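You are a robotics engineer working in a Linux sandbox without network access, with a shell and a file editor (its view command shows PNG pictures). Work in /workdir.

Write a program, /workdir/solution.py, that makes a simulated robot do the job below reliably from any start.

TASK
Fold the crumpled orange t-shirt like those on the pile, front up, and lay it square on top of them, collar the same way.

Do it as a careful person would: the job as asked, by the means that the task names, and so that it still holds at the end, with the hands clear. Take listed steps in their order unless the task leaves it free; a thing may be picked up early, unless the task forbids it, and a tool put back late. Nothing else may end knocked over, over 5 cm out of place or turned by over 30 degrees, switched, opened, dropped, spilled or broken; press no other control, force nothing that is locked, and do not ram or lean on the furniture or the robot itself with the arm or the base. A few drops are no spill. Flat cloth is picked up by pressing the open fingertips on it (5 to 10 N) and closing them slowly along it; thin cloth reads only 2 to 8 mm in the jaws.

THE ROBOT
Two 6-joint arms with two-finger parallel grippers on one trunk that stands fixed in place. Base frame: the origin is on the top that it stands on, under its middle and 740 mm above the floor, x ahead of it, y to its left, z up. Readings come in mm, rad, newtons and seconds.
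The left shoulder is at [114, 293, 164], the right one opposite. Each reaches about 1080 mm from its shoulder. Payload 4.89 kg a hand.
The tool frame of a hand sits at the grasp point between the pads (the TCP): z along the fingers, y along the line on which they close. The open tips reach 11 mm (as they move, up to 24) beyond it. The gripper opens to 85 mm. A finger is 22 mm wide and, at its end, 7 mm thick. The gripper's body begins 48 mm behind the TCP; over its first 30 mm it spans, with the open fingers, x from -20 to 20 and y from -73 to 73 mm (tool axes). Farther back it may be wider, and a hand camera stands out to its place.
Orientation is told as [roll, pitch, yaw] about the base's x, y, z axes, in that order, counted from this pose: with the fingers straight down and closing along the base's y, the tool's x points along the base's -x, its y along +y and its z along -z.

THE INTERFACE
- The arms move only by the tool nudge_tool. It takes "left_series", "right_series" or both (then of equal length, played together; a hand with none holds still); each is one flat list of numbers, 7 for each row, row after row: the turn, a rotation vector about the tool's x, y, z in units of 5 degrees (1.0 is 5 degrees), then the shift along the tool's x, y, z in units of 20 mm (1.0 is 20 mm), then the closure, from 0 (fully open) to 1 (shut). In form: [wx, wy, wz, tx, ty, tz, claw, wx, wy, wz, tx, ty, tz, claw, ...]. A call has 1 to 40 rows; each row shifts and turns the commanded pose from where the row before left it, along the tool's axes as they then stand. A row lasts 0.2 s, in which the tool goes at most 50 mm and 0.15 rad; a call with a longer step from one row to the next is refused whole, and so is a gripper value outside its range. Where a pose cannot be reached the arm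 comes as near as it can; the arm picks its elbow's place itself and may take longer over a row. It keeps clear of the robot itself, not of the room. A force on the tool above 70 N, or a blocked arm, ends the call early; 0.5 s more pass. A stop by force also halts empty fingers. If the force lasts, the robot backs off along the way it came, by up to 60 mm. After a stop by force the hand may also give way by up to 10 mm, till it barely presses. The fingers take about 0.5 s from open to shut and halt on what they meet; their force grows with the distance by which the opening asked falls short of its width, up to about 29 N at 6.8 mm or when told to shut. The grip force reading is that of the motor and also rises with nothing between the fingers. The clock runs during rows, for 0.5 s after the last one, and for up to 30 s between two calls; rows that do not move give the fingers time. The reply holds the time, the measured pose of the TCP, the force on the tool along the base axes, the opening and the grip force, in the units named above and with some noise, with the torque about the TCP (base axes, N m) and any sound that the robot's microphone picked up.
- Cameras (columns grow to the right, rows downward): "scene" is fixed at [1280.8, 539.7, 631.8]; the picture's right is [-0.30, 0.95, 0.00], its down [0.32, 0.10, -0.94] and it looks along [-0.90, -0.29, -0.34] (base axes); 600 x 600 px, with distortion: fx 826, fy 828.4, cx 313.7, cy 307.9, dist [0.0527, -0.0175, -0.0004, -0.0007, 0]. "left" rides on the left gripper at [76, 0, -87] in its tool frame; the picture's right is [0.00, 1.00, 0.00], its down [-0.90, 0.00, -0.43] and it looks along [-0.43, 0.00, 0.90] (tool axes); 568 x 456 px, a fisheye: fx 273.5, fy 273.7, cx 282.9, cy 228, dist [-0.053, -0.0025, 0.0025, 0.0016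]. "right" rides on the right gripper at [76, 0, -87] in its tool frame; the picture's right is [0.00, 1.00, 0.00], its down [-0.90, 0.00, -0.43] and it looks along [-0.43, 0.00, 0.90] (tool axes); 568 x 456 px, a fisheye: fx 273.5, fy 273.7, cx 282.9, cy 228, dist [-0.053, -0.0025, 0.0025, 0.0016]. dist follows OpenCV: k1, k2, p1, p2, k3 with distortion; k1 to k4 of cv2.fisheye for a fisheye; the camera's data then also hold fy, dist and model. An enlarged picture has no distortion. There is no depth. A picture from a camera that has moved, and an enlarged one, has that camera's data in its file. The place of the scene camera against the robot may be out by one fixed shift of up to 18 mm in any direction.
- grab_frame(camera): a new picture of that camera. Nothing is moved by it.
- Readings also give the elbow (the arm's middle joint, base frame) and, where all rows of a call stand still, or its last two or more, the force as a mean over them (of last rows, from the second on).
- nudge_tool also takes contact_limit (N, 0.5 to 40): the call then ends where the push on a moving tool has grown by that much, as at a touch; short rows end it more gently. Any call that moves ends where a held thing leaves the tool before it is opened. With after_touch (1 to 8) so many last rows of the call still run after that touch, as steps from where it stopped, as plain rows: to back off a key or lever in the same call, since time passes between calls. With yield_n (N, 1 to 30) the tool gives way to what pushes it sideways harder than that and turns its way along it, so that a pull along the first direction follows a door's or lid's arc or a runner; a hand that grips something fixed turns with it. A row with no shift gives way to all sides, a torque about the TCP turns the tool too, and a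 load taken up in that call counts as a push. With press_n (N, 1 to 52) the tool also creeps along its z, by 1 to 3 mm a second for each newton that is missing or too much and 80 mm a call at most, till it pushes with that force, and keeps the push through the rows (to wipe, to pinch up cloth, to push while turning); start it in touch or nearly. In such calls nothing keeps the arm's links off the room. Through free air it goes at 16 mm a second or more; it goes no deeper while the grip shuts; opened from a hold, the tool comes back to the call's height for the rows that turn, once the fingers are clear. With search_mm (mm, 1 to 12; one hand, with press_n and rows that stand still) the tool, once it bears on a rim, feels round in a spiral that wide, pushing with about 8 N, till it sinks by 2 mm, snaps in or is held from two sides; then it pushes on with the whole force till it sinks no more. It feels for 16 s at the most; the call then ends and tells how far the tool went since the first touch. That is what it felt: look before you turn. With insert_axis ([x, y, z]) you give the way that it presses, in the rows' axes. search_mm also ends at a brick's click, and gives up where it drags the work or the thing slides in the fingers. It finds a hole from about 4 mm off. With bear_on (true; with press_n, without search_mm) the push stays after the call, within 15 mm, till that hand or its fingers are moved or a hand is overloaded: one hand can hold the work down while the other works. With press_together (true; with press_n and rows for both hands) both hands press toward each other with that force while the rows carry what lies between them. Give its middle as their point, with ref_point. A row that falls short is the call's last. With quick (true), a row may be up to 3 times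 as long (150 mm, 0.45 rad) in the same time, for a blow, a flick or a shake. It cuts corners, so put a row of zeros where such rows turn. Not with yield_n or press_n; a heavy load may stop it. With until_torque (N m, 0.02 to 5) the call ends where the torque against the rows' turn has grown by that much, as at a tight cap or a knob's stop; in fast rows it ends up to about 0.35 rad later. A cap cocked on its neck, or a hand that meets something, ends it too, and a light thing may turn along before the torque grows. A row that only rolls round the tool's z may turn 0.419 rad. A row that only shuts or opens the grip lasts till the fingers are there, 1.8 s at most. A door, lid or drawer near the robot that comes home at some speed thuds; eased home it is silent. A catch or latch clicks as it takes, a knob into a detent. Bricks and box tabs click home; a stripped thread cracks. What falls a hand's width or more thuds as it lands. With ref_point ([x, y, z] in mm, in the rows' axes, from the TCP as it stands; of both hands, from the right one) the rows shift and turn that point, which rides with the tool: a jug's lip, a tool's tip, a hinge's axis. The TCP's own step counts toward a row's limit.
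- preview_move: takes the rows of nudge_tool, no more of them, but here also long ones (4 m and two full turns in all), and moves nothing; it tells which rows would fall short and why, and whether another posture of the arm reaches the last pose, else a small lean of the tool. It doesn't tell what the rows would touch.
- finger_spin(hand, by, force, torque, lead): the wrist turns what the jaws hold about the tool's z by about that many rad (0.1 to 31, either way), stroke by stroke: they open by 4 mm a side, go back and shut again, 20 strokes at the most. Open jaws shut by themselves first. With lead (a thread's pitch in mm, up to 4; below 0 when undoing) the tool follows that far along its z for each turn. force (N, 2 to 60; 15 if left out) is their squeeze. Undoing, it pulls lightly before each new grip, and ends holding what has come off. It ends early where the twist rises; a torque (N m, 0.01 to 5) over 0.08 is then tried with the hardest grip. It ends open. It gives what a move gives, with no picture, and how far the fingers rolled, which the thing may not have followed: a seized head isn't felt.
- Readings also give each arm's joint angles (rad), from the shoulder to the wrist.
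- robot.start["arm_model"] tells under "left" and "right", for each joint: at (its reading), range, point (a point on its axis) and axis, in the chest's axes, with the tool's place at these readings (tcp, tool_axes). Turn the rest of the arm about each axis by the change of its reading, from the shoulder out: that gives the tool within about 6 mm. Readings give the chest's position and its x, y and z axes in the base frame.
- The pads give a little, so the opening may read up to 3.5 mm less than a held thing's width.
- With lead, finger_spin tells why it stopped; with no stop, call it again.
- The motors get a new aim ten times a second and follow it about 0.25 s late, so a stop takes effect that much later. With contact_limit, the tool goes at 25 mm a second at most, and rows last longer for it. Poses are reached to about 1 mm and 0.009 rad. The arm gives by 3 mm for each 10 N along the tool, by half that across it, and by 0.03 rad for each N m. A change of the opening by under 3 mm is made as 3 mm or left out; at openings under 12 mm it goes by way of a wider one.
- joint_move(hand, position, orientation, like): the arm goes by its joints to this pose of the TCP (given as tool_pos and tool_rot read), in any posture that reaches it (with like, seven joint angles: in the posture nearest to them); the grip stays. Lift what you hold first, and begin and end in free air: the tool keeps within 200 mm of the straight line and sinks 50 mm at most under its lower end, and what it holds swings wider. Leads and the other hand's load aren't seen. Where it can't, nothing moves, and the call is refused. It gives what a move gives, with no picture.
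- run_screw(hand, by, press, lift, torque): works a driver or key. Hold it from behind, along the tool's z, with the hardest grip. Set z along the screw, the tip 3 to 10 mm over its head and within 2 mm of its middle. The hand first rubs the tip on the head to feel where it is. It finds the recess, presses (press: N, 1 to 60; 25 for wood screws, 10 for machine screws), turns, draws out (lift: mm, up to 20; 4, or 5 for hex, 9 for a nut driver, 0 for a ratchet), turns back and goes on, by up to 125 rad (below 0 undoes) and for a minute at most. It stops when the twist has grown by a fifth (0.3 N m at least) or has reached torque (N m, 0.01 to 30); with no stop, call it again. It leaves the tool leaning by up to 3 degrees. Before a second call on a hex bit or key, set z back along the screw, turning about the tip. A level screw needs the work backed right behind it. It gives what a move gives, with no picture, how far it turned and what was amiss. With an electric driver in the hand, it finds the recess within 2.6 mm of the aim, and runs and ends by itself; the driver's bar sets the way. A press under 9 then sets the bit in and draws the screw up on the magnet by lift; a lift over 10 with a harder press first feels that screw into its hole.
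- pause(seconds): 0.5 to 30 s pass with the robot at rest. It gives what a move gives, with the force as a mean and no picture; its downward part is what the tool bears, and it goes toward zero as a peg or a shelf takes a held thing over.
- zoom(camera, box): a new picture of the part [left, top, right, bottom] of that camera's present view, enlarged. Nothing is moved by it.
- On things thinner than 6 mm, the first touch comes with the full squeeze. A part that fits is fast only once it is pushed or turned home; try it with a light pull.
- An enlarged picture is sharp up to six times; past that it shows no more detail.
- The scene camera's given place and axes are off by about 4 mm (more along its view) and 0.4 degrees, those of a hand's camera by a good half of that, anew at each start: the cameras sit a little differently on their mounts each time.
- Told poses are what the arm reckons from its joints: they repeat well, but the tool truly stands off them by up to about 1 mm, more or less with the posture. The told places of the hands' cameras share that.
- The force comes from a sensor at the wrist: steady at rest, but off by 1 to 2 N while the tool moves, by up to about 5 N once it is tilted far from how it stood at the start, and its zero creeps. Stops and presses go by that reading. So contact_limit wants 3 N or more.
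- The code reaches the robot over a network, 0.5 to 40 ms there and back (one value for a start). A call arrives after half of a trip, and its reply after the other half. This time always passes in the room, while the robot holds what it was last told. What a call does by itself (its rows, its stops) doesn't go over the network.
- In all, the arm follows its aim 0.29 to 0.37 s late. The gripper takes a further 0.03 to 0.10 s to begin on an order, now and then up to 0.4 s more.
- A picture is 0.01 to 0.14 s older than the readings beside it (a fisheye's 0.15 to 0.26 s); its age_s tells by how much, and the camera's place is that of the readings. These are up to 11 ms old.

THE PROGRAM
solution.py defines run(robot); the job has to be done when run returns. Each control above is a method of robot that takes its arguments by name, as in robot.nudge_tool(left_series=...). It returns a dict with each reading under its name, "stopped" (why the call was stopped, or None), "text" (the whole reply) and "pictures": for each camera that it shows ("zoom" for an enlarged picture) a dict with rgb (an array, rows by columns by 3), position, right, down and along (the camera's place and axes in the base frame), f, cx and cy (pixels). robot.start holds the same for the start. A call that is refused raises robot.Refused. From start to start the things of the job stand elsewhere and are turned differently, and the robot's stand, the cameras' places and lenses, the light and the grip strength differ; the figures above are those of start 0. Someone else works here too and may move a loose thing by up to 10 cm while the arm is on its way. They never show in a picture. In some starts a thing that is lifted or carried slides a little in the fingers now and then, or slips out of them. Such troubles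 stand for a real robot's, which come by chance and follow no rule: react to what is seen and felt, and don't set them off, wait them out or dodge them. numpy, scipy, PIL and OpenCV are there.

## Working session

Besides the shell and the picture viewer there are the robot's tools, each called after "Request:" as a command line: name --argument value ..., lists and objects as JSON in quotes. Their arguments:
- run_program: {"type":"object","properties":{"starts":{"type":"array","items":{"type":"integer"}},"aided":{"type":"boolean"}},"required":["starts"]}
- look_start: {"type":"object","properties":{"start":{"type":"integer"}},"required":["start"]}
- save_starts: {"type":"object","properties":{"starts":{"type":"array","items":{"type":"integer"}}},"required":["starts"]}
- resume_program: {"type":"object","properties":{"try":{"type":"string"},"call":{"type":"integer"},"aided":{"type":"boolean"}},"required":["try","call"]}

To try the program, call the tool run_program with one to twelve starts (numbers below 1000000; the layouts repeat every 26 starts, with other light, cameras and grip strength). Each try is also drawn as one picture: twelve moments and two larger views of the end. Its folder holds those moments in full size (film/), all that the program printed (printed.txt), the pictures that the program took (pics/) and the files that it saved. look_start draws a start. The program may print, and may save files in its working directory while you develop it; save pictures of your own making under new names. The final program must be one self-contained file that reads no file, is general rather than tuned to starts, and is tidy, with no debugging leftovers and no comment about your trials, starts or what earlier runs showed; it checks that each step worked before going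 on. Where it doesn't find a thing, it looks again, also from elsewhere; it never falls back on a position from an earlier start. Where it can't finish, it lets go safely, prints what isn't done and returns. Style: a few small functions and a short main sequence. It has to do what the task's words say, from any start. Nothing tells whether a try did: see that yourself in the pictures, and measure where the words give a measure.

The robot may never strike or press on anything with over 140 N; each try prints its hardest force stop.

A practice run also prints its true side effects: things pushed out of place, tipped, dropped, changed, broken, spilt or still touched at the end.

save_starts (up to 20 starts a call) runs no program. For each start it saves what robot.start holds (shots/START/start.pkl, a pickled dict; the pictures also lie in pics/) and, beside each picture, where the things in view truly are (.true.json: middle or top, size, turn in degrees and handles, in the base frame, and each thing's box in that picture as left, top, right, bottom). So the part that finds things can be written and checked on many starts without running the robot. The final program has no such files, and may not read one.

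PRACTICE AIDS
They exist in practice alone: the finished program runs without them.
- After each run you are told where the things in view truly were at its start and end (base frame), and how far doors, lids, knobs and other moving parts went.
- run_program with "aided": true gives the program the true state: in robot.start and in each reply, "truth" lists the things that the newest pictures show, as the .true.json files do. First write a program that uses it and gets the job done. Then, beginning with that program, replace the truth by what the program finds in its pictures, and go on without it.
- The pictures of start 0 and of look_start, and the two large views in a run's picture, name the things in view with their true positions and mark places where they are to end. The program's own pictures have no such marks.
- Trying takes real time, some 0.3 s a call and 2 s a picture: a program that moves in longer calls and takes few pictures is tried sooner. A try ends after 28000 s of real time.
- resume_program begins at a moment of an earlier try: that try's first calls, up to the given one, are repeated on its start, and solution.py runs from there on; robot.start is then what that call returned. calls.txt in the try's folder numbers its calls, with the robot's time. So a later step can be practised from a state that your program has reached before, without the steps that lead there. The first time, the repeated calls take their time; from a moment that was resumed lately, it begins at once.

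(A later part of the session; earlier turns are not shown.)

```bash
cd /workdir && cat dev/lib.py && cat dev/lib0.py && cat solution.py && cat dev/fake.py dev/sheet.py dev/tops.py
```

```text
from core import *
import core, time, pickle, os
from lib0 import Cam, load
np.set_printoptions(suppress=True,precision=2,linewidth=160)
R0=FINGERS_DOWN
def ori(r=0,p=0,y=0): return Rot.from_euler('xyz',[r,p,y],degrees=True).as_matrix()@R0
def tilt(R,toward,deg): return turn(np.cross(-EZ,at(toward,0)),deg)@R
def tip_reach(w): return 24-57.15*(1-np.sqrt(1-((w/2-5)/57.15)**2))
def claw_for(w): return 1-w/85
def start_no():
    import re; return int(re.findall(r'start(\d+)',os.getcwd())[0])
def outward(h,p):
    d=at(p,0)*mirror(h)-at(SHOULDER,0); a=np.arctan2(d[1],d[0])-np.arcsin(min(1,134/norm(d)))
    return vec(np.cos(a),np.sin(a),0)*mirror(h)
def lean(h,p,t,spin=0):
    u=outward(h,p); return tilt(turn(EZ,spin*SIDE[h])@tool_axes(-EZ,-u),u,t)
def worst(h,p,R):
    m=margins(h,joints_for(h,p,R)); m={k:np.nan_to_num(v,nan=-999).min() for k,v in m.items()}; k=min(m,key=m.get); return k,round(m[k])
def log(*a):
    with open('log.txt','a') as f: print(*a,file=f)
class Rig:
    def __init__(s,robot):
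        s.r=robot; s.st=robot.start; s.n=0
        if 'left_tool_pos' not in s.st: s.st=robot.pause(seconds=0.5)
        s.claw={h:(1. if s.st[h+'_width']<25 and s.st[h+'_grasp_force']>5 else float(np.clip(1-s.st[h+'_width']/85,0,1))) for h in HANDS}
        s.t0=time.time()
    def pos(s,h): return np.array(s.st[h+'_tool_pos'],float)
    def rot(s,h): return Rot.from_euler('xyz',s.st[h+'_tool_rot']).as_matrix()@R0
    def q(s,h): return joints_for(h,s.pos(h),s.rot(h))[0]
    def force(s,h): return np.array(s.st[h+'_contact_force'],float)
    def width(s,h): return s.st[h+'_width']
    def truth(s,d=None):
        for t in (d or s.st).get('truth',[]):
            if t['name']=='orange t-shirt': return t
    def own(s): return np.array(s.truth()['own_corners']+[s.truth()['neck']])
    def log(s,tag,hands=HANDS):
        extra=[l for l in s.st['text'].split('\n') if not l.startswith(('time','left_','right_','chest','left joints allow','right joints allow','stop','hardest'))]
        log(f"{tag} t={s.st['time']} r={time.time()-s.t0:.0f}",*[f"{h[0].upper()}{s.pos(h).round().astype(int)} F{s.force(h)} w{s.width(h)}" for h in hands],(s.st['stopped'] or '')[:90],*extra)
    def play(s,paths,guard=0,**kw):
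        n=len(next(iter(paths.values()))); Q={h:s.q(h) for h in HANDS}
        for h,path in paths.items():
            P,R=np.array([x[0] for x in path]),np.array([x[1] for x in path]); Q[h]=joints_for(h,P,R); c=clearance(h,Q[h])
            if c.min()<min(guard,clearance(h,s.q(h))[0]-3): i=c.argmin(); raise Setback(f'guard {h} {worst(h,P[i],R[i])} row {i}/{n} {P[i]}')
        if clearance_between(Q['left'],Q['right']).min()<0: log('  WARN cross',clearance_between(Q['left'],Q['right']).min())
        for i in range(0,n,40):
            a={}; big=False
            for h,path in paths.items():
                p0,Ra=s.pos(h),s.rot(h); rows=[]
                for p,R,c in path[i:i+40]:
                    w=Rot.from_matrix(Ra.T@R).as_rotvec(); big|=bool(norm(w)>.148 or norm(p-p0)>49.5)
                    rows+=[*np.degrees(w)/5,*(Ra.T@(p-p0)/20),c]; p0,Ra=p,R; s.claw[h]=c
                a[h+'_series']=[float(x) for x in rows]
            if big: a['quick']=True
            s.st=s.r.nudge_tool(**a,**kw); s.log(f'mv{min(40,n-i)}',list(paths))
            if s.st['stopped']: break
    def move(s,*legs,step=48,spin=.25,hold=0,**kw):
        """legs: dicts hand -> (p,R,claw), None keeps; 'free': hands that go by their joints"""
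        hands=[h for h in HANDS if any(h in l for l in legs)]
        cur={h:(s.pos(h),s.rot(h),s.claw[h]) for h in hands}; paths={h:[] for h in hands}
        for leg in legs:
            goal={}; n=leg.get('rows',1); f={}
            for h in hands:
                g=(list(leg.get(h,()))+[None]*3)[:3]; g=[c if x is None else x for x,c in zip(g,cur[h])]; g[0]=np.array(g[0],float); goal[h]=g
                def way(t,h=h,a=cur[h],b=g):
                    if h in leg.get('free',()):
                        qa,qb=joints_for(h,*a[:2]),joints_for(h,*b[:2])
                        if np.isnan(qb).any(): raise Setback(f'unreachable {h} {b[0]}')
                        P,R=skeleton(h,qa+(qb-qa)*t[:,None]); return P[:,-1],R
                    return a[0]+(b[0]-a[0])*t[:,None],a[1]@Rot.from_rotvec(Rot.from_matrix(a[1].T@b[1]).as_rotvec()*t[:,None]).as_matrix()
                f[h]=way; P,R=way(np.linspace(0,1,11)); R=Rot.from_matrix(R)
                n=max(n,10*norm(np.diff(P,axis=0)).max()/leg.get('step',step),10*(R[:-1].inv()*R[1:]).magnitude().max()/spin)
            n=int(np.ceil(n-1e-6)); t=np.arange(1,n+1)/n
            if leg.get('ease'): n+=2; v=np.minimum(np.minimum(np.arange(1,n+1),np.arange(n,0,-1)),3); t=np.cumsum(v)/v.sum()
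            for h in hands: paths[h]+=list(zip(*f[h](t),cur[h][2]+(goal[h][2]-cur[h][2])*t))
            cur=goal
        for h in hands: paths[h]+=[paths[h][-1]]*hold
        s.play(paths,**kw)
    def go(s,h,p=None,R=None,c=None,rows=1,**kw): s.move({h:(p,R,c),'rows':rows},**kw)
    def fly(s,h,p=None,R=None,c=None,**kw): s.move({h:(p,R,c),'free':[h]},step=100,spin=.35,**kw)
    def pause(s,t): s.st=s.r.pause(seconds=t); s.log('pause')
    def pic(s,c,tag='',box=None):
        r=s.r.grab_frame(camera=c) if box is None else s.r.zoom(camera=c,box=[int(b) for b in box])
        d=dict(r['pictures'][c if box is None else 'zoom']); d['truth']=s.truth(r); d['tcp']={h:(s.pos(h),s.rot(h)) for h in HANDS}; d['w']={h:s.width(h) for h in HANDS}
        pickle.dump(d,open(f'p{s.n:02d}_{c}_{tag}.pkl','wb')); s.n+=1
        return Cam(d)
    def tr(s):
        t=s.truth()
        if t: log('   truth',s.own().astype(int).tolist(),'open',t['lies_open'],'top',t['top_z'])
        return t
    def grip(s,hands,c,rows=3,rise=0.6,hold=0):
        s.move({**{h:(s.pos(h)+[0,0,rise],None,c) for h in hands},'rows':rows},hold=hold)
def best(h,p,options,want=30):
    """first of the orientations that has room, else the roomiest"""
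    O=np.array(options); P=np.reshape(p,(-1,3))
    c=np.min([clearance(h,joints_for(h,np.tile(x,(len(O),1)),O)) for x in P],0)
    return O[np.argmax(np.minimum(c,want))]
def pinch_axes(h,p,side,both=False):
    o=[]
    for t in (0,10,-10,20,-20,30,-30,40,-40):
        for sd in ([1,-1] if both else [1]): o.append(tilt(tool_axes(-EZ,sd*at(side,0)),side,t))
    return best(h,[at(p,30),at(p,120)],o)
def pinch(g,spots,w=45,z=0,n=5,fly=True):
    """spots: hand -> (xy,R): fingertips go to xy"""
    def tcp(p,R,w,dz): return at(p,z+dz+11*abs(R[2,0]))-R[:,2]*tip_reach(w)
    c=claw_for(w)
    g.move({**{h:(tcp(p,R,w,90),R,c) for h,(p,R) in spots.items()},'free':list(spots) if fly else [],'step':90},{h:(tcp(p,R,w,15),) for h,(p,R) in spots.items()},{h:(tcp(p,R,w,2),) for h,(p,R) in spots.items()},spin=.35)
    dz={h:2+np.clip((g.force(h)[2]-7)*.3,-2,8) for h in spots}
    g.move(*[{h:(tcp(p,R,x,dz[h]+.3*(i%2)),None,claw_for(x)) for h,(p,R) in spots.items()} for i,x in enumerate(np.linspace(w,0,n+1))])
def stretch(g,most=60,limit=4,back=3):
    d=unit(g.pos('left')-g.pos('right'))
    g.move({h:(g.pos(h)+d*SIDE[h]*most/2,) for h in HANDS},step=4,contact_limit=limit)
    T=(g.force('right')-g.force('left'))@d/2; span=norm(g.pos('left')-g.pos('right')); log('  span',span,'T',T)
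    return span-max(0,T-2)*.8

def air_axes(h,p):
    u=outward(h,p); o=[]
    for t in (100,85,70):
        for a in (0,15,-15,30,-30,45,-45): o.append(turn(EZ,a*SIDE[h])@lean(h,p,t))
    c=[min(worst(h,p,R)[1],worst(h,p-R[:,2]*110-EZ*30,R)[1],25) for R in o]
    return o[np.argmax(c)]
import numpy as np, cv2, time, pickle, os
from scipy.spatial.transform import Rotation as Rot
from scipy import ndimage as ndi
np.set_printoptions(suppress=True,precision=2,linewidth=160)
R0=np.diag([-1.,1,-1])
HANDS=('left','right')
SIDE={'left':1,'right':-1}
EZ=np.array([0,0,1.])
def vec(*a): return np.array(a,float)
def unit(v):
    v=np.asarray(v,float); return v/np.linalg.norm(v,axis=-1,keepdims=True)
def ori(r=0,p=0,y=0): return Rot.from_euler('xyz',[r,p,y],degrees=True).as_matrix()@R0
def frame(z,x):
    """tool axes with fingers along z and the camera side toward x"""
    z=unit(z); x=unit(np.asarray(x,float)-z*np.dot(x,z)); return np.column_stack([x,np.cross(z,x),z])
def rz(a): return Rot.from_euler('z',a,degrees=True).as_matrix()
LIM=np.array([[-2.967,2.967],[-1.658,1.955],[0.035,2.862],[-1.152,4.765],[-2.967,2.967],[-3.054,3.054]])
MIR=np.diag([1.,-1,1])
def ik(h,p,R,flip=False,full=False):
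    p=np.array(p,float)
    if h=='left': p=MIR@p; R=MIR@R@MIR
    S=vec(60,-420,164); z=R[:,2]; W=p-242*z-S
    r=np.hypot(*W[:2])
    if r<136: return None
    q1=np.arctan2(W[1],W[0])-np.arcsin(134/r)
    u=vec(np.cos(q1),np.sin(q1),0); n=np.cross(EZ,u)
    a=np.cross(z,n); s=np.linalg.norm(a)
    if s<1e-6: return None
    a/=s
    if flip: a=-a; s=-s
    q5=np.arctan2(s,z@n)
    th=np.arctan2(-a[2],a@u)
    X=W-100*a; x,y=X@u,X[2]
    c=(x*x+y*y-425**2-392**2)/(2*425*392)
    if abs(c)>1: return None
    q3=np.arccos(c); q2=np.arctan2(x,y)-np.arctan2(392*np.sin(q3),425+392*c)
    q4=(q2+q3-th+1.335)%(2*np.pi)-1.335
    q6=np.arctan2(a@R[:,1],-a@R[:,0])
    q=vec(q1,q2,q3,q4,q5,q6)
    if full:
        E=S+425*(np.sin(q2)*u+np.cos(q2)*EZ); W1=S+x*u+y*EZ
        pts=np.array([S,S+138*n,E+138*n,E+7*n,W1+7*n,W1+134*n,S+W,S+W+100*z,p])
        if h=='left': pts=pts@MIR
        return q,pts
    return q
def ok(h,p,R,flip=False,m=0.05):
    q=ik(h,p,R,flip)
    return q is not None and bool(np.all(q>LIM[:,0]+m) and np.all(q<LIM[:,1]-m))
class Cam:
    def __init__(s,d):
        s.d=d; s.rgb=d['rgb']; s.p=np.array(d['position'],float)
        s.A=np.array([d['right'],d['down'],d['along']],float)
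        s.f=vec(d['f'],d.get('fy',d['f'])); s.c=vec(d['cx'],d['cy']); s.k=d.get('dist'); s.model=d.get('model')
    def project(s,P):
        X=(np.asarray(P,float)-s.p)@s.A.T
        if s.model=='fisheye':
            r=np.hypot(X[...,0],X[...,1])+1e-9; t=np.arctan2(r,X[...,2]); t2=t*t; k=s.k
            uv=X[...,:2]*(t*(1+t2*(k[0]+t2*(k[1]+t2*(k[2]+t2*k[3]))))/r)[...,None]
        else:
            uv=X[...,:2]/np.maximum(X[...,2:],1e-3)
            if s.model=='radial':
                r2=np.minimum((uv**2).sum(-1,keepdims=True),2); uv=uv*(1+s.k[0]*r2+s.k[1]*r2*r2)
        return uv*s.f+s.c
    def ray(s,px):
        uv=(np.asarray(px,float)-s.c)/s.f
        if s.model=='fisheye':
            d=np.linalg.norm(uv,axis=-1,keepdims=True)+1e-9; t=d.copy(); k=s.k
            for _ in range(8):
                t2=t*t; t=d/(1+t2*(k[0]+t2*(k[1]+t2*(k[2]+t2*k[3]))))
            v=np.concatenate([uv/d*np.sin(t),np.cos(t)],-1)
        else:
            w=uv.copy()
            if s.model=='radial':
                for _ in range(6):
                    r2=(w**2).sum(-1,keepdims=True); w=uv/(1+s.k[0]*r2+s.k[1]*r2*r2)
            v=unit(np.concatenate([w,np.ones_like(w[...,:1])],-1))
        return v@s.A
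    def on_z(s,px,z):
        v=s.ray(px); return s.p+v*((z-s.p[2])/v[...,2:])
    def sample(s,P):
        m=s.project(P).astype(np.float32); return cv2.remap(s.rgb,m[...,0],m[...,1],cv2.INTER_LINEAR)
    def top(s,x=(-100,700),y=(-600,1000),z=0,res=2):
        X,Y=np.meshgrid(np.arange(*x,res),np.arange(*y,res),indexing='ij')
        return s.sample(np.stack([X,Y,X*0+z],-1))
class Rig:
    def __init__(s,robot):
        s.r=robot; s.st=robot.start; s.n=0
        if 'left_tool_pos' not in s.st: s.st=robot.pause(seconds=0.5)
        s.claw={h:(1. if s.st[h+'_width']<25 and s.st[h+'_grasp_force']>5 else float(np.clip(1-s.st[h+'_width']/85,0,1))) for h in HANDS}
        s.t0=time.time()
    def pos(s,h): return np.array(s.st[h+'_tool_pos'],float)
    def rot(s,h): return Rot.from_euler('xyz',s.st[h+'_tool_rot']).as_matrix()@R0
    def force(s,h): return np.array(s.st[h+'_contact_force'],float)
    def width(s,h): return s.st[h+'_width']
    def truth(s,d=None):
        for t in (d or s.st).get('truth',[]):
            if t['name']=='orange t-shirt': return t
    def log(s,tag,hands=HANDS):
        extra=[l for l in s.st['text'].split('\n') if not l.startswith(('time','left_','right_','chest','left joints allow','right joints allow'))]
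        print(f"{tag} t={s.st['time']} real={time.time()-s.t0:.0f}",*[f"{h[0].upper()} {s.pos(h).round().astype(int)} F{s.force(h)} w{s.width(h)}" for h in hands],s.st['stopped'] or '',*extra,flush=True)
    def play(s,paths,**kw):
        """paths: hand -> list of (p,R,claw), one a row"""
        n=len(next(iter(paths.values())))
        for i in range(0,n,40):
            a={}
            for h,path in paths.items():
                p0,Ra=s.pos(h),s.rot(h); rows=[]
                for p,R,c in path[i:i+40]:
                    rows+=[*np.degrees(Rot.from_matrix(Ra.T@R).as_rotvec())/5,*(Ra.T@(p-p0)/20),c]; p0,Ra=p,R; s.claw[h]=c
                a[h+'_series']=[float(x) for x in rows]
            s.st=s.r.nudge_tool(**a,**kw); s.log(f'mv{min(40,n-i)}',list(paths))
            if s.st['stopped']: break
    def move(s,*legs,step=45,turn=.13,hold=0,**kw):
        """legs: dicts hand -> (p,R,claw), None keeps"""
        hands=[h for h in HANDS if any(h in l for l in legs)]
        cur={h:(s.pos(h),s.rot(h),s.claw[h]) for h in hands}; paths={h:[] for h in hands}
        for leg in legs:
            goal={}; n=leg.get('rows',1)
            for h in hands:
                g=(list(leg.get(h,()))+[None]*3)[:3]; g=[c if x is None else x for x,c in zip(g,cur[h])]; g[0]=np.array(g[0],float); goal[h]=g
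                n=max(n,np.linalg.norm(g[0]-cur[h][0])/leg.get('step',step),Rot.from_matrix(cur[h][1].T@g[1]).magnitude()/turn)
            n=int(np.ceil(n-1e-6))
            for h in hands:
                (p0,Ra,c0),(p,R,c)=cur[h],goal[h]; w=Rot.from_matrix(Ra.T@R).as_rotvec()
                paths[h]+=[(p0+(p-p0)*t,Ra@Rot.from_rotvec(w*t).as_matrix(),c0+(c-c0)*t) for t in np.arange(1,n+1)/n]
            cur=goal
        for h in hands: paths[h]+=[paths[h][-1]]*hold
        s.play(paths,**kw)
    def go(s,h,p=None,R=None,c=None,rows=1,**kw): s.move({h:(p,R,c),'rows':rows},**kw)
    def jmove(s,h,p,R,flip=False):
        q=ik(h,p,R,flip)
        s.st=s.r.joint_move(hand=h,position=[float(x) for x in p],orientation=[float(x) for x in Rot.from_matrix(R@R0).as_euler('xyz')],like=[float(x) for x in np.insert(q,2,0)]); s.log('jm',[h])
    def pause(s,t): s.st=s.r.pause(seconds=t); s.log('pause')
    def pic(s,c,tag='',box=None):
        r=s.r.grab_frame(camera=c) if box is None else s.r.zoom(camera=c,box=[int(b) for b in box])
        d=dict(r['pictures'][c if box is None else 'zoom']); d['truth']=s.truth(r); d['tcp']={h:(s.pos(h),s.rot(h)) for h in HANDS}
        pickle.dump(d,open(f'p{s.n:02d}_{c}_{tag}.pkl','wb')); s.n+=1
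        return Cam(d)
    def tr(s):
        t=s.truth()
        if t: print('   truth own',np.array(t['own_corners']).astype(int).tolist(),'neck',t['neck'],'open',t['lies_open'],'c',t['centre'],{k:v for k,v in t.items() if k not in('name','own_corners','neck','lies_open','centre','corners','box')})
        return t
def load(f): return Cam(pickle.load(open(f,'rb')))
def tip_reach(w): return 24-57.15*(1-np.sqrt(1-((w/2-5)/57.15)**2))
def claw_for(w): return 1-w/85
BASE={'left':vec(60,420,0),'right':vec(60,-420,0)}
def lean(h,p,tilt,spin=0,az=None):
    """fingers down, tilted outward along the arm's plane by tilt; spin is the last joint"""
    d=(np.array(p,float)-BASE[h])*[1,-SIDE[h],0]; r=np.linalg.norm(d)
    a=np.degrees(np.arctan2(d[1],d[0])-np.arcsin(min(1,134/r)))*-SIDE[h] if az is None else az
    return rz(a)@Rot.from_euler('y',-tilt,degrees=True).as_matrix()@rz(spin*SIDE[h])@R0
def spin_of(g,h): return np.degrees(g.st[h+'_joint angles'][6])
def down(h,p,close_dir,prefer=0):
    """fingers down, closing along close_dir, with the last joint nearest to prefer"""
    y=np.degrees(np.arctan2(close_dir[1],close_dir[0]))-90
    c=[ori(0,0,y),ori(0,0,y+180)]
    return min(c,key=lambda R:abs(np.degrees(ik(h,[p[0],p[1],30],R)[5])-prefer))
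def pinch(g,spots,w=45,z=0,press=7,n=4):
    """spots: hand -> (xy,R)"""
    c=claw_for(w); zt=z+tip_reach(w)
    g.move({h:([p[0],p[1],zt+70],R,c) for h,(p,R) in spots.items()},{h:([p[0],p[1],zt+15],) for h,(p,R) in spots.items()},{h:([p[0],p[1],zt+1],) for h,(p,R) in spots.items()})
    g.move({**{h:() for h in spots},'rows':2},{**{h:(None,None,1) for h in spots},'rows':n},press_n=press)
def seg_pts(a,b,r,n):
    return np.column_stack([np.linspace(a,b,n),np.full(n,r)])
def balls(h,p,R,flip=False):
    r=ik(h,p,R,flip,True)
    if r is None: return None
    q,P=r
    upper=np.vstack([seg_pts(P[0],P[1],66,4),seg_pts(P[1],P[2],48,9),seg_pts(P[2],P[3],66,4)])
    fore=seg_pts(P[3],P[4],42,9)
    wrist=np.vstack([seg_pts(P[4],P[5],48,4),seg_pts(P[5],P[6],48,3)])
    hand=np.vstack([seg_pts(P[6],p-R[:,2]*90,44,5),seg_pts(p+R@vec(0,40,-62),p+R@vec(0,-40,-62),25,3),[[*(p+R@vec(82,0,-100)),36]],[[*p,18]]])
    return q,upper,fore,wrist,hand
def gap(A,B): return (np.linalg.norm(A[:,None,:3]-B[None,:,:3],axis=-1)-A[:,None,3]-B[None,:,3]).min()
MAST=np.vstack([seg_pts(vec(0,0,110),vec(-190,0,860),18,30),[[-195,0,900,60]],seg_pts(vec(-80,0,100),vec(65,0,100),30,6),[[0,0,30,50]]])
def margins(h,p,R,flip=False):
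    p=np.array(p,float); b=balls(h,p,R,flip)
    if b is None: return {'reach':-1}
    q,upper,fore,wrist,hand=b; allb=np.vstack(b[1:]); foot=seg_pts(BASE[h]+[0,0,10],BASE[h]+[0,0,170],72,4)
    return {'joint':min((q-LIM[:,0]).min(),(LIM[:,1]-q).min())*300,'wall':(allb[:,0]-allb[:,3]).min()+275,'mast':gap(allb,MAST),
            'self':min(gap(np.vstack([wrist,hand]),np.vstack([upper,foot])),gap(hand[2:],fore))}
def worst(h,p,R,flip=False):
    m=margins(h,p,R,flip); k=min(m,key=m.get); return k,round(m[k])
def cross_gap(a,b):
    A,B=balls('left',np.array(a[0],float),a[1]),balls('right',np.array(b[0],float),b[1])
    return -1 if A is None or B is None else round(gap(np.vstack(A[1:]),np.vstack(B[1:])))
_play=Rig.play
def play(s,paths,**kw):
    for h,path in paths.items():
        w=min(((worst(h,p,R)[::-1],i) for i,(p,R,c) in list(enumerate(path))[::-2]))
        if w[0][0]<5: print('   WARN',h,w,path[w[1]][0])
    _play(s,paths,**kw)
Rig.play=play
def start_no(): return int(os.getcwd().split('start')[-1].split('_')[0])
def tilt(R,toward,deg):
    """tilts the fingers toward a horizontal direction"""
    return Rot.from_rotvec(np.radians(deg)*unit(np.cross(-EZ,[toward[0],toward[1],0]))).as_matrix()@R
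def look_pose(cam,target,up):
    """tool pose that puts the camera at cam, with target 20 degrees above the picture's middle"""
    R=frame(np.array(target,float)-cam,up); R=R@Rot.from_euler('y',0,degrees=True).as_matrix()
    return np.array(cam,float)-R@vec(76,0,-87),R
import sys; sys.path.insert(0,'/workdir/dev')
from lib import *
PLAN={1008:2,26:0,18:1,10:2,22:0,14:1,6:2,27:0,1015:1,1010:2,1003:0,17:1}
core.WORKSPACE_X=(-255,900)
def run(robot):
    g=Rig(robot); t=g.tr(); c=np.array(t['centre']); s=g.own()[3]; k=start_no(); target=PLAN[k]
    d=unit(at(s-c,0)); R=pinch_axes('right',s,d)
    look=vec(330,250,330)
    g.move({'left':([400,450,400],ori(0,0,0)),'right':(at(s,200),R),'free':HANDS},step=100)
    pinch(g,{'right':(s,R)},w=70)
    p1=vec(260,-30,500); p2=vec(300,-120,1020)
    g.move({'right':(g.pos('right')+[0,0,150],)},{'right':(p2,lean('right',p2,95,150*np.sign(g.q('right')[5]))),'left':(look,tool_axes([-.1,-1,-.6],-EZ)),'free':HANDS,'ease':1},step=90)
    for i in range(4): g.tr(); g.pause(.5)
    g.pic('left','hang'); g.pic('scene','hang')
    g.pause(.5); g.tr()
    s=g.own()[target]; up=unit(g.pos('right')-s)
    if target==0: up=unit(up+unit(at(np.array(g.truth()['centre'])-s,0)))
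    p=s+up*22; R=air_axes('left',p); u=R[:,2]
    g.move({'left':(p-u*110-EZ*30,R),'free':HANDS},step=90,spin=.35); g.tr()
    g.pic('left','pre')
    g.move({'left':(p-u*30-EZ*40,)},{'left':(p,)},step=35); g.tr()
    g.pic('left','at')
    g.grip(['left'],1); g.tr()
    D=norm(g.pos('left')-g.pos('right'))-50
    def both(x,z,D,tl=0): return {h:([x,SIDE[h]*D/2,z],tilt(tilt(ori(0,0,-90*SIDE[h]),[0,-SIDE[h]],15),[-1,0],tl)) for h in HANDS}
    g.move({**both(330,620,D-60,10),'free':HANDS},both(330,620,D,10),step=80,spin=.3)
    D=stretch(g,140); g.tr(); g.pic('scene','two')
    g.move(both(170,600,D,35),both(170,400,D,50),both(400,40,D,10)); g.tr()
    g.grip(HANDS,0.5)
    g.move({h:(g.pos(h)+[0,SIDE[h]*40,100],None,0) for h in HANDS},{'left':([380,190,430],ori(0,15,0)),'right':([380,-190,430],ori(0,15,0)),'free':HANDS,'step':90},hold=1); g.tr()
    g.pic('left','laid'); g.pic('right','laid'); g.pic('scene','laid')
"""kinematic stand-in for checking that a program's moves pass the guards"""
import sys; sys.path.insert(0,'/workdir/dev'); sys.path.insert(0,'/workdir')
from lib import *
import json
class Fake:
    Refused=ValueError
    def __init__(s,k,script=None):
        s.start=pickle.load(open(f'/workdir/shots/{k}/start.pkl','rb')); s.start['truth']=json.load(open(f'/workdir/shots/{k}/pics/000_scene.true.json'))['things']
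        s.st=dict(s.start); s.st['text']=''; s.script=script
    def nudge_tool(s,**a):
        st=s.st=dict(s.st)
        for h in HANDS:
            if h+'_series' in a:
                p=np.array(st[h+'_tool_pos']); R=Rot.from_euler('xyz',st[h+'_tool_rot']).as_matrix()@R0
                rows=np.reshape(a[h+'_series'],(-1,7))
                for r in rows:
                    assert norm(r[3:6])*20<=150 and norm(np.radians(r[:3]*5))<=.45 and 0<=r[6]<=1
                    p=p+R@r[3:6]*20; R=R@Rot.from_rotvec(np.radians(r[:3]*5)).as_matrix()
                st[h+'_tool_pos']=p; st[h+'_tool_rot']=Rot.from_matrix(R@R0).as_euler('xyz'); st[h+'_width']=max(4,85*(1-r[6]))
        st['time']=round(st['time']+len(rows)*.2+.6,1)
        if s.script: s.script(st)
        return st
    def pause(s,seconds): s.st['time']+=seconds; return s.st
    def grab_frame(s,camera): return {'pictures':s.start['pictures']}
    def zoom(s,camera,box): return {'pictures':{'zoom':s.start['pictures'][camera]}}
def hang(st):
    for h in HANDS:
        p=np.array(st[h+'_tool_pos'])
        if p[2]>900: st['truth']=[dict(name='orange t-shirt',own_corners=[list(p+d) for d in ([40,20,-470],[-30,-90,-700],[30,60,-650],[0,0,0])],neck=list(p),centre=list(p),lies_open=0,top_z=0)]
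if __name__=='__main__':
    import solution
    for k in sys.argv[1:]:
        d=f'/tmp/f_start{k}'; os.system(f'rm -rf {d}; mkdir -p {d}'); os.chdir(d); r=Fake(k,hang)
        try: solution.run(r); print(k,'ok',r.st['time'])
        except Setback as e: print(k,e,r.st['time'])
import sys,glob,pickle,cv2,numpy as np,os
# usage: sheet.py run [pattern] [cols] [size]
run=sorted(glob.glob(f'/workdir/runs/{sys.argv[1]}*'))
pat=sys.argv[2] if len(sys.argv)>2 else 'p*'
cols=int(sys.argv[3]) if len(sys.argv)>3 else 4
S=int(sys.argv[4]) if len(sys.argv)>4 else 420
ims=[]
for r in run:
  for f in sorted(set(sum([glob.glob(f'{r}/{p}.pkl') for p in pat.split(',')],[]))):
    im=pickle.load(open(f,'rb'))['rgb'][:,:,::-1]; k=S/max(im.shape[:2]); im=cv2.resize(im,None,fx=k,fy=k,interpolation=cv2.INTER_AREA)
    im=np.pad(im,((0,S-im.shape[0]),(0,S-im.shape[1]),(0,0)))
    cv2.putText(im,os.path.basename(f)[:-4],(4,16),0,0.5,(0,255,255),1); ims.append(im)
cols=min(cols,len(ims))
while len(ims)%cols: ims.append(ims[0]*0)
cv2.imwrite('/workdir/view/a.png',np.vstack([np.hstack(ims[i:i+cols]) for i in range(0,len(ims),cols)]))
import sys,glob; sys.path.insert(0,'/workdir/dev')
from lib import *
# tops.py runglob pattern cols res [x0 x1 y0 y1 z]
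a=sys.argv; cols=int(a[3]); res=float(a[4]); b=[float(x) for x in a[5:]] or [0,560,-450,450,5]
ims=[]
for r in sum([sorted(glob.glob(f'/workdir/runs/{x}')) for x in a[1].split(',')],[]):
  for f in sorted(set(sum([glob.glob(f'{r}/{p}.pkl') for p in a[2].split(',')],[]))):
    c=load(f); im=c.top(b[0:2],b[2:4],b[4],res)[:,:,::-1].copy()
    for x in np.arange(np.ceil(b[0]/100)*100,b[1],100):
        for y in np.arange(np.ceil(b[2]/100)*100,b[3],100): cv2.drawMarker(im,(int((y-b[2])/res),int((x-b[0])/res)),(255,0,0),0,9 if y==0 else 4)
    t=c.d.get('truth')
    if t:
        for n,p in zip(['H1','H2','S2','S1','N'],t['own_corners']+[t['neck']]):
            q=(int((p[1]-b[2])/res),int((p[0]-b[0])/res)); cv2.circle(im,q,2,(0,255,0),-1); cv2.putText(im,n,q,0,.4,(0,255,0),1)
    cv2.putText(im,r.split('start')[-1]+' '+os.path.basename(f)[:-4],(4,14),0,0.45,(0,255,255),1); ims.append(im)
cols=min(cols,len(ims))
while len(ims)%cols: ims.append(ims[0]*0)
cv2.imwrite('/workdir/view/b.png',np.vstack([np.hstack(ims[i:i+cols]) for i in range(0,len(ims),cols)]))
```

```bash
cd /workdir && python dev/tops.py '009_start14,009_start17,009_start18,009_start1015' 'p05*,p06*' 2 1.3 && python dev/sheet.py 009_start18 'p*' 4 480; cat runs/009_start18/log.txt; cat start0/pics/000_scene.true.json 2>/dev/null | head -60
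```

```text
   truth [[241, 114, 2], [330, 145, 2], [214, 194, 1], [258, -7, 1], [204, 143, 3]] open 0.14 top 125.0
mv8 t=2.3 r=3 L[400 450 400] F[ 0.3 -0.3 -0.1] w85.2 R[258  -7 200] F[0.3 0.4 0.2] w85.2 
mv5 t=3.9 r=16 R[258  -7  19] F[-0.5  0.1  4.5] w70.8 
mv6 t=11.0 r=159 R[258  -7  27] F[-1.3  0.9  9.1] w6.5 
mv15 t=14.6 r=249 L[330 250 330] F[-0.4  1.2 -0.9] w85.2 R[ 300 -113 1018] F[-3.1  4.6 -0.6] w4.8 
   truth [[225, -72, 535], [139, -165, 314], [313, -101, 336], [322, -99, 1020], [253, -41, 656]] open 0.1 top 1040.0
pause t=15.6 r=263 L[330 250 330] F[-0.4  1.3 -0.8] w85.2 R[ 300 -113 1018] F[-3.2  5.2 -0.6] w4.8 
   truth [[327, -35, 527], [268, -49, 295], [393, -108, 340], [322, -98, 1020], [326, -5, 655]] open 0.08 top 1040.0
pause t=16.6 r=275 L[330 250 330] F[-0.4  1.1 -0.8] w85.2 R[ 300 -113 1018] F[-3.1  4.8 -0.8] w4.8 
   truth [[327, -61, 525], [249, -69, 293], [415, -113, 343], [322, -98, 1020], [320, -23, 651]] open 0.08 top 1040.0
pause t=17.6 r=288 L[330 250 330] F[-0.3  1.2 -0.8] w85.2 R[ 300 -113 1018] F[-2.8  4.8 -0.3] w4.8 
   truth [[304, -50, 526], [220, -97, 296], [373, -115, 338], [322, -98, 1020], [310, -20, 652]] open 0.08 top 1040.0
pause t=18.6 r=300 L[330 250 330] F[-0.1  1.1 -0.8] w85.2 R[ 300 -113 1018] F[-3.   5.3 -0.4] w4.8 
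pause t=19.7 r=315 L[330 250 330] F[-0.5  1.1 -0.8] w85.2 R[ 300 -113 1018] F[-3.2  4.8 -0.5] w4.8 
   truth [[316, -54, 525], [231, -83, 294], [395, -115, 340], [322, -98, 1020], [315, -22, 651]] open 0.09 top 1040.0
mv10 t=22.3 r=345 L[172   8 297] F[ 0.1  0.6 -1.1] w85.2 
   truth [[313, -51, 526], [231, -82, 294], [388, -114, 339], [321, -99, 1020], [314, -21, 651]] open 0.08 top 1040.0
mv5 t=24.0 r=367 L[232 -84 317] F[-0.4  0.3 -1.3] w85.2 
   truth [[314, -51, 525], [232, -78, 295], [389, -116, 339], [321, -99, 1020], [316, -21, 651]] open 0.08 top 1040.0
mv3 t=30.8 r=440 L[232 -84 318] F[-0.4  0.7 -1.2] w2.5 
   truth [[308, -49, 526], [243, -99, 287], [388, -109, 339], [321, -99, 1020], [310, -20, 651]] open 0.08 top 1040.0
mv14 t=35.2 r=546 L[330 326 621] F[ 0.6 -0.2 -1.5] w2.5 R[ 331 -326  619] F[-0.3  0.3 -0.6] w4.5 
mv18 t=39.7 r=606 L[331 394 620] F[ 0.4 -4.  -1. ] w2.5 R[ 332 -394  619] F[-0.5  3.2 -0.4] w4.5 stopped in row 18 (left hand): the force on the tool changed by as much as was asked; the 
  span 788.5019847787321 T 3.6013447196382695
   truth [[367, 50, 370], [326, 416, 592], [303, 122, 144], [328, -388, 592], [343, -231, 269]] open 0.14 top 635.0
mv18 t=43.9 r=696 L[396 392  40] F[ 0.2 -2.1  0.4] w2.5 R[ 396 -393   39] F[-1.1  2.  -0.6] w4.0 
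   truth [[303, 62, 1], [387, 413, 13], [113, 119, 2], [393, -387, 12], [228, -206, 2]] open 0.51 top 58.0
mv3 t=46.6 r=728 L[398 394  42] F[-0.4  0.3  0.1] w42.5 R[ 399 -394   40] F[-0.7  0.  -0.2] w43.2 
mv11 t=49.5 r=754 L[381 190 430] F[ 0.6  0.3 -0.5] w85.2 R[ 379 -190  430] F[-0.5 -1.3 -0.4] w84.8 
   truth [[303, 58, 2], [423, 358, -64], [113, 119, 1], [395, -386, 4], [228, -206, 2]] open 0.51 top 43.0
```

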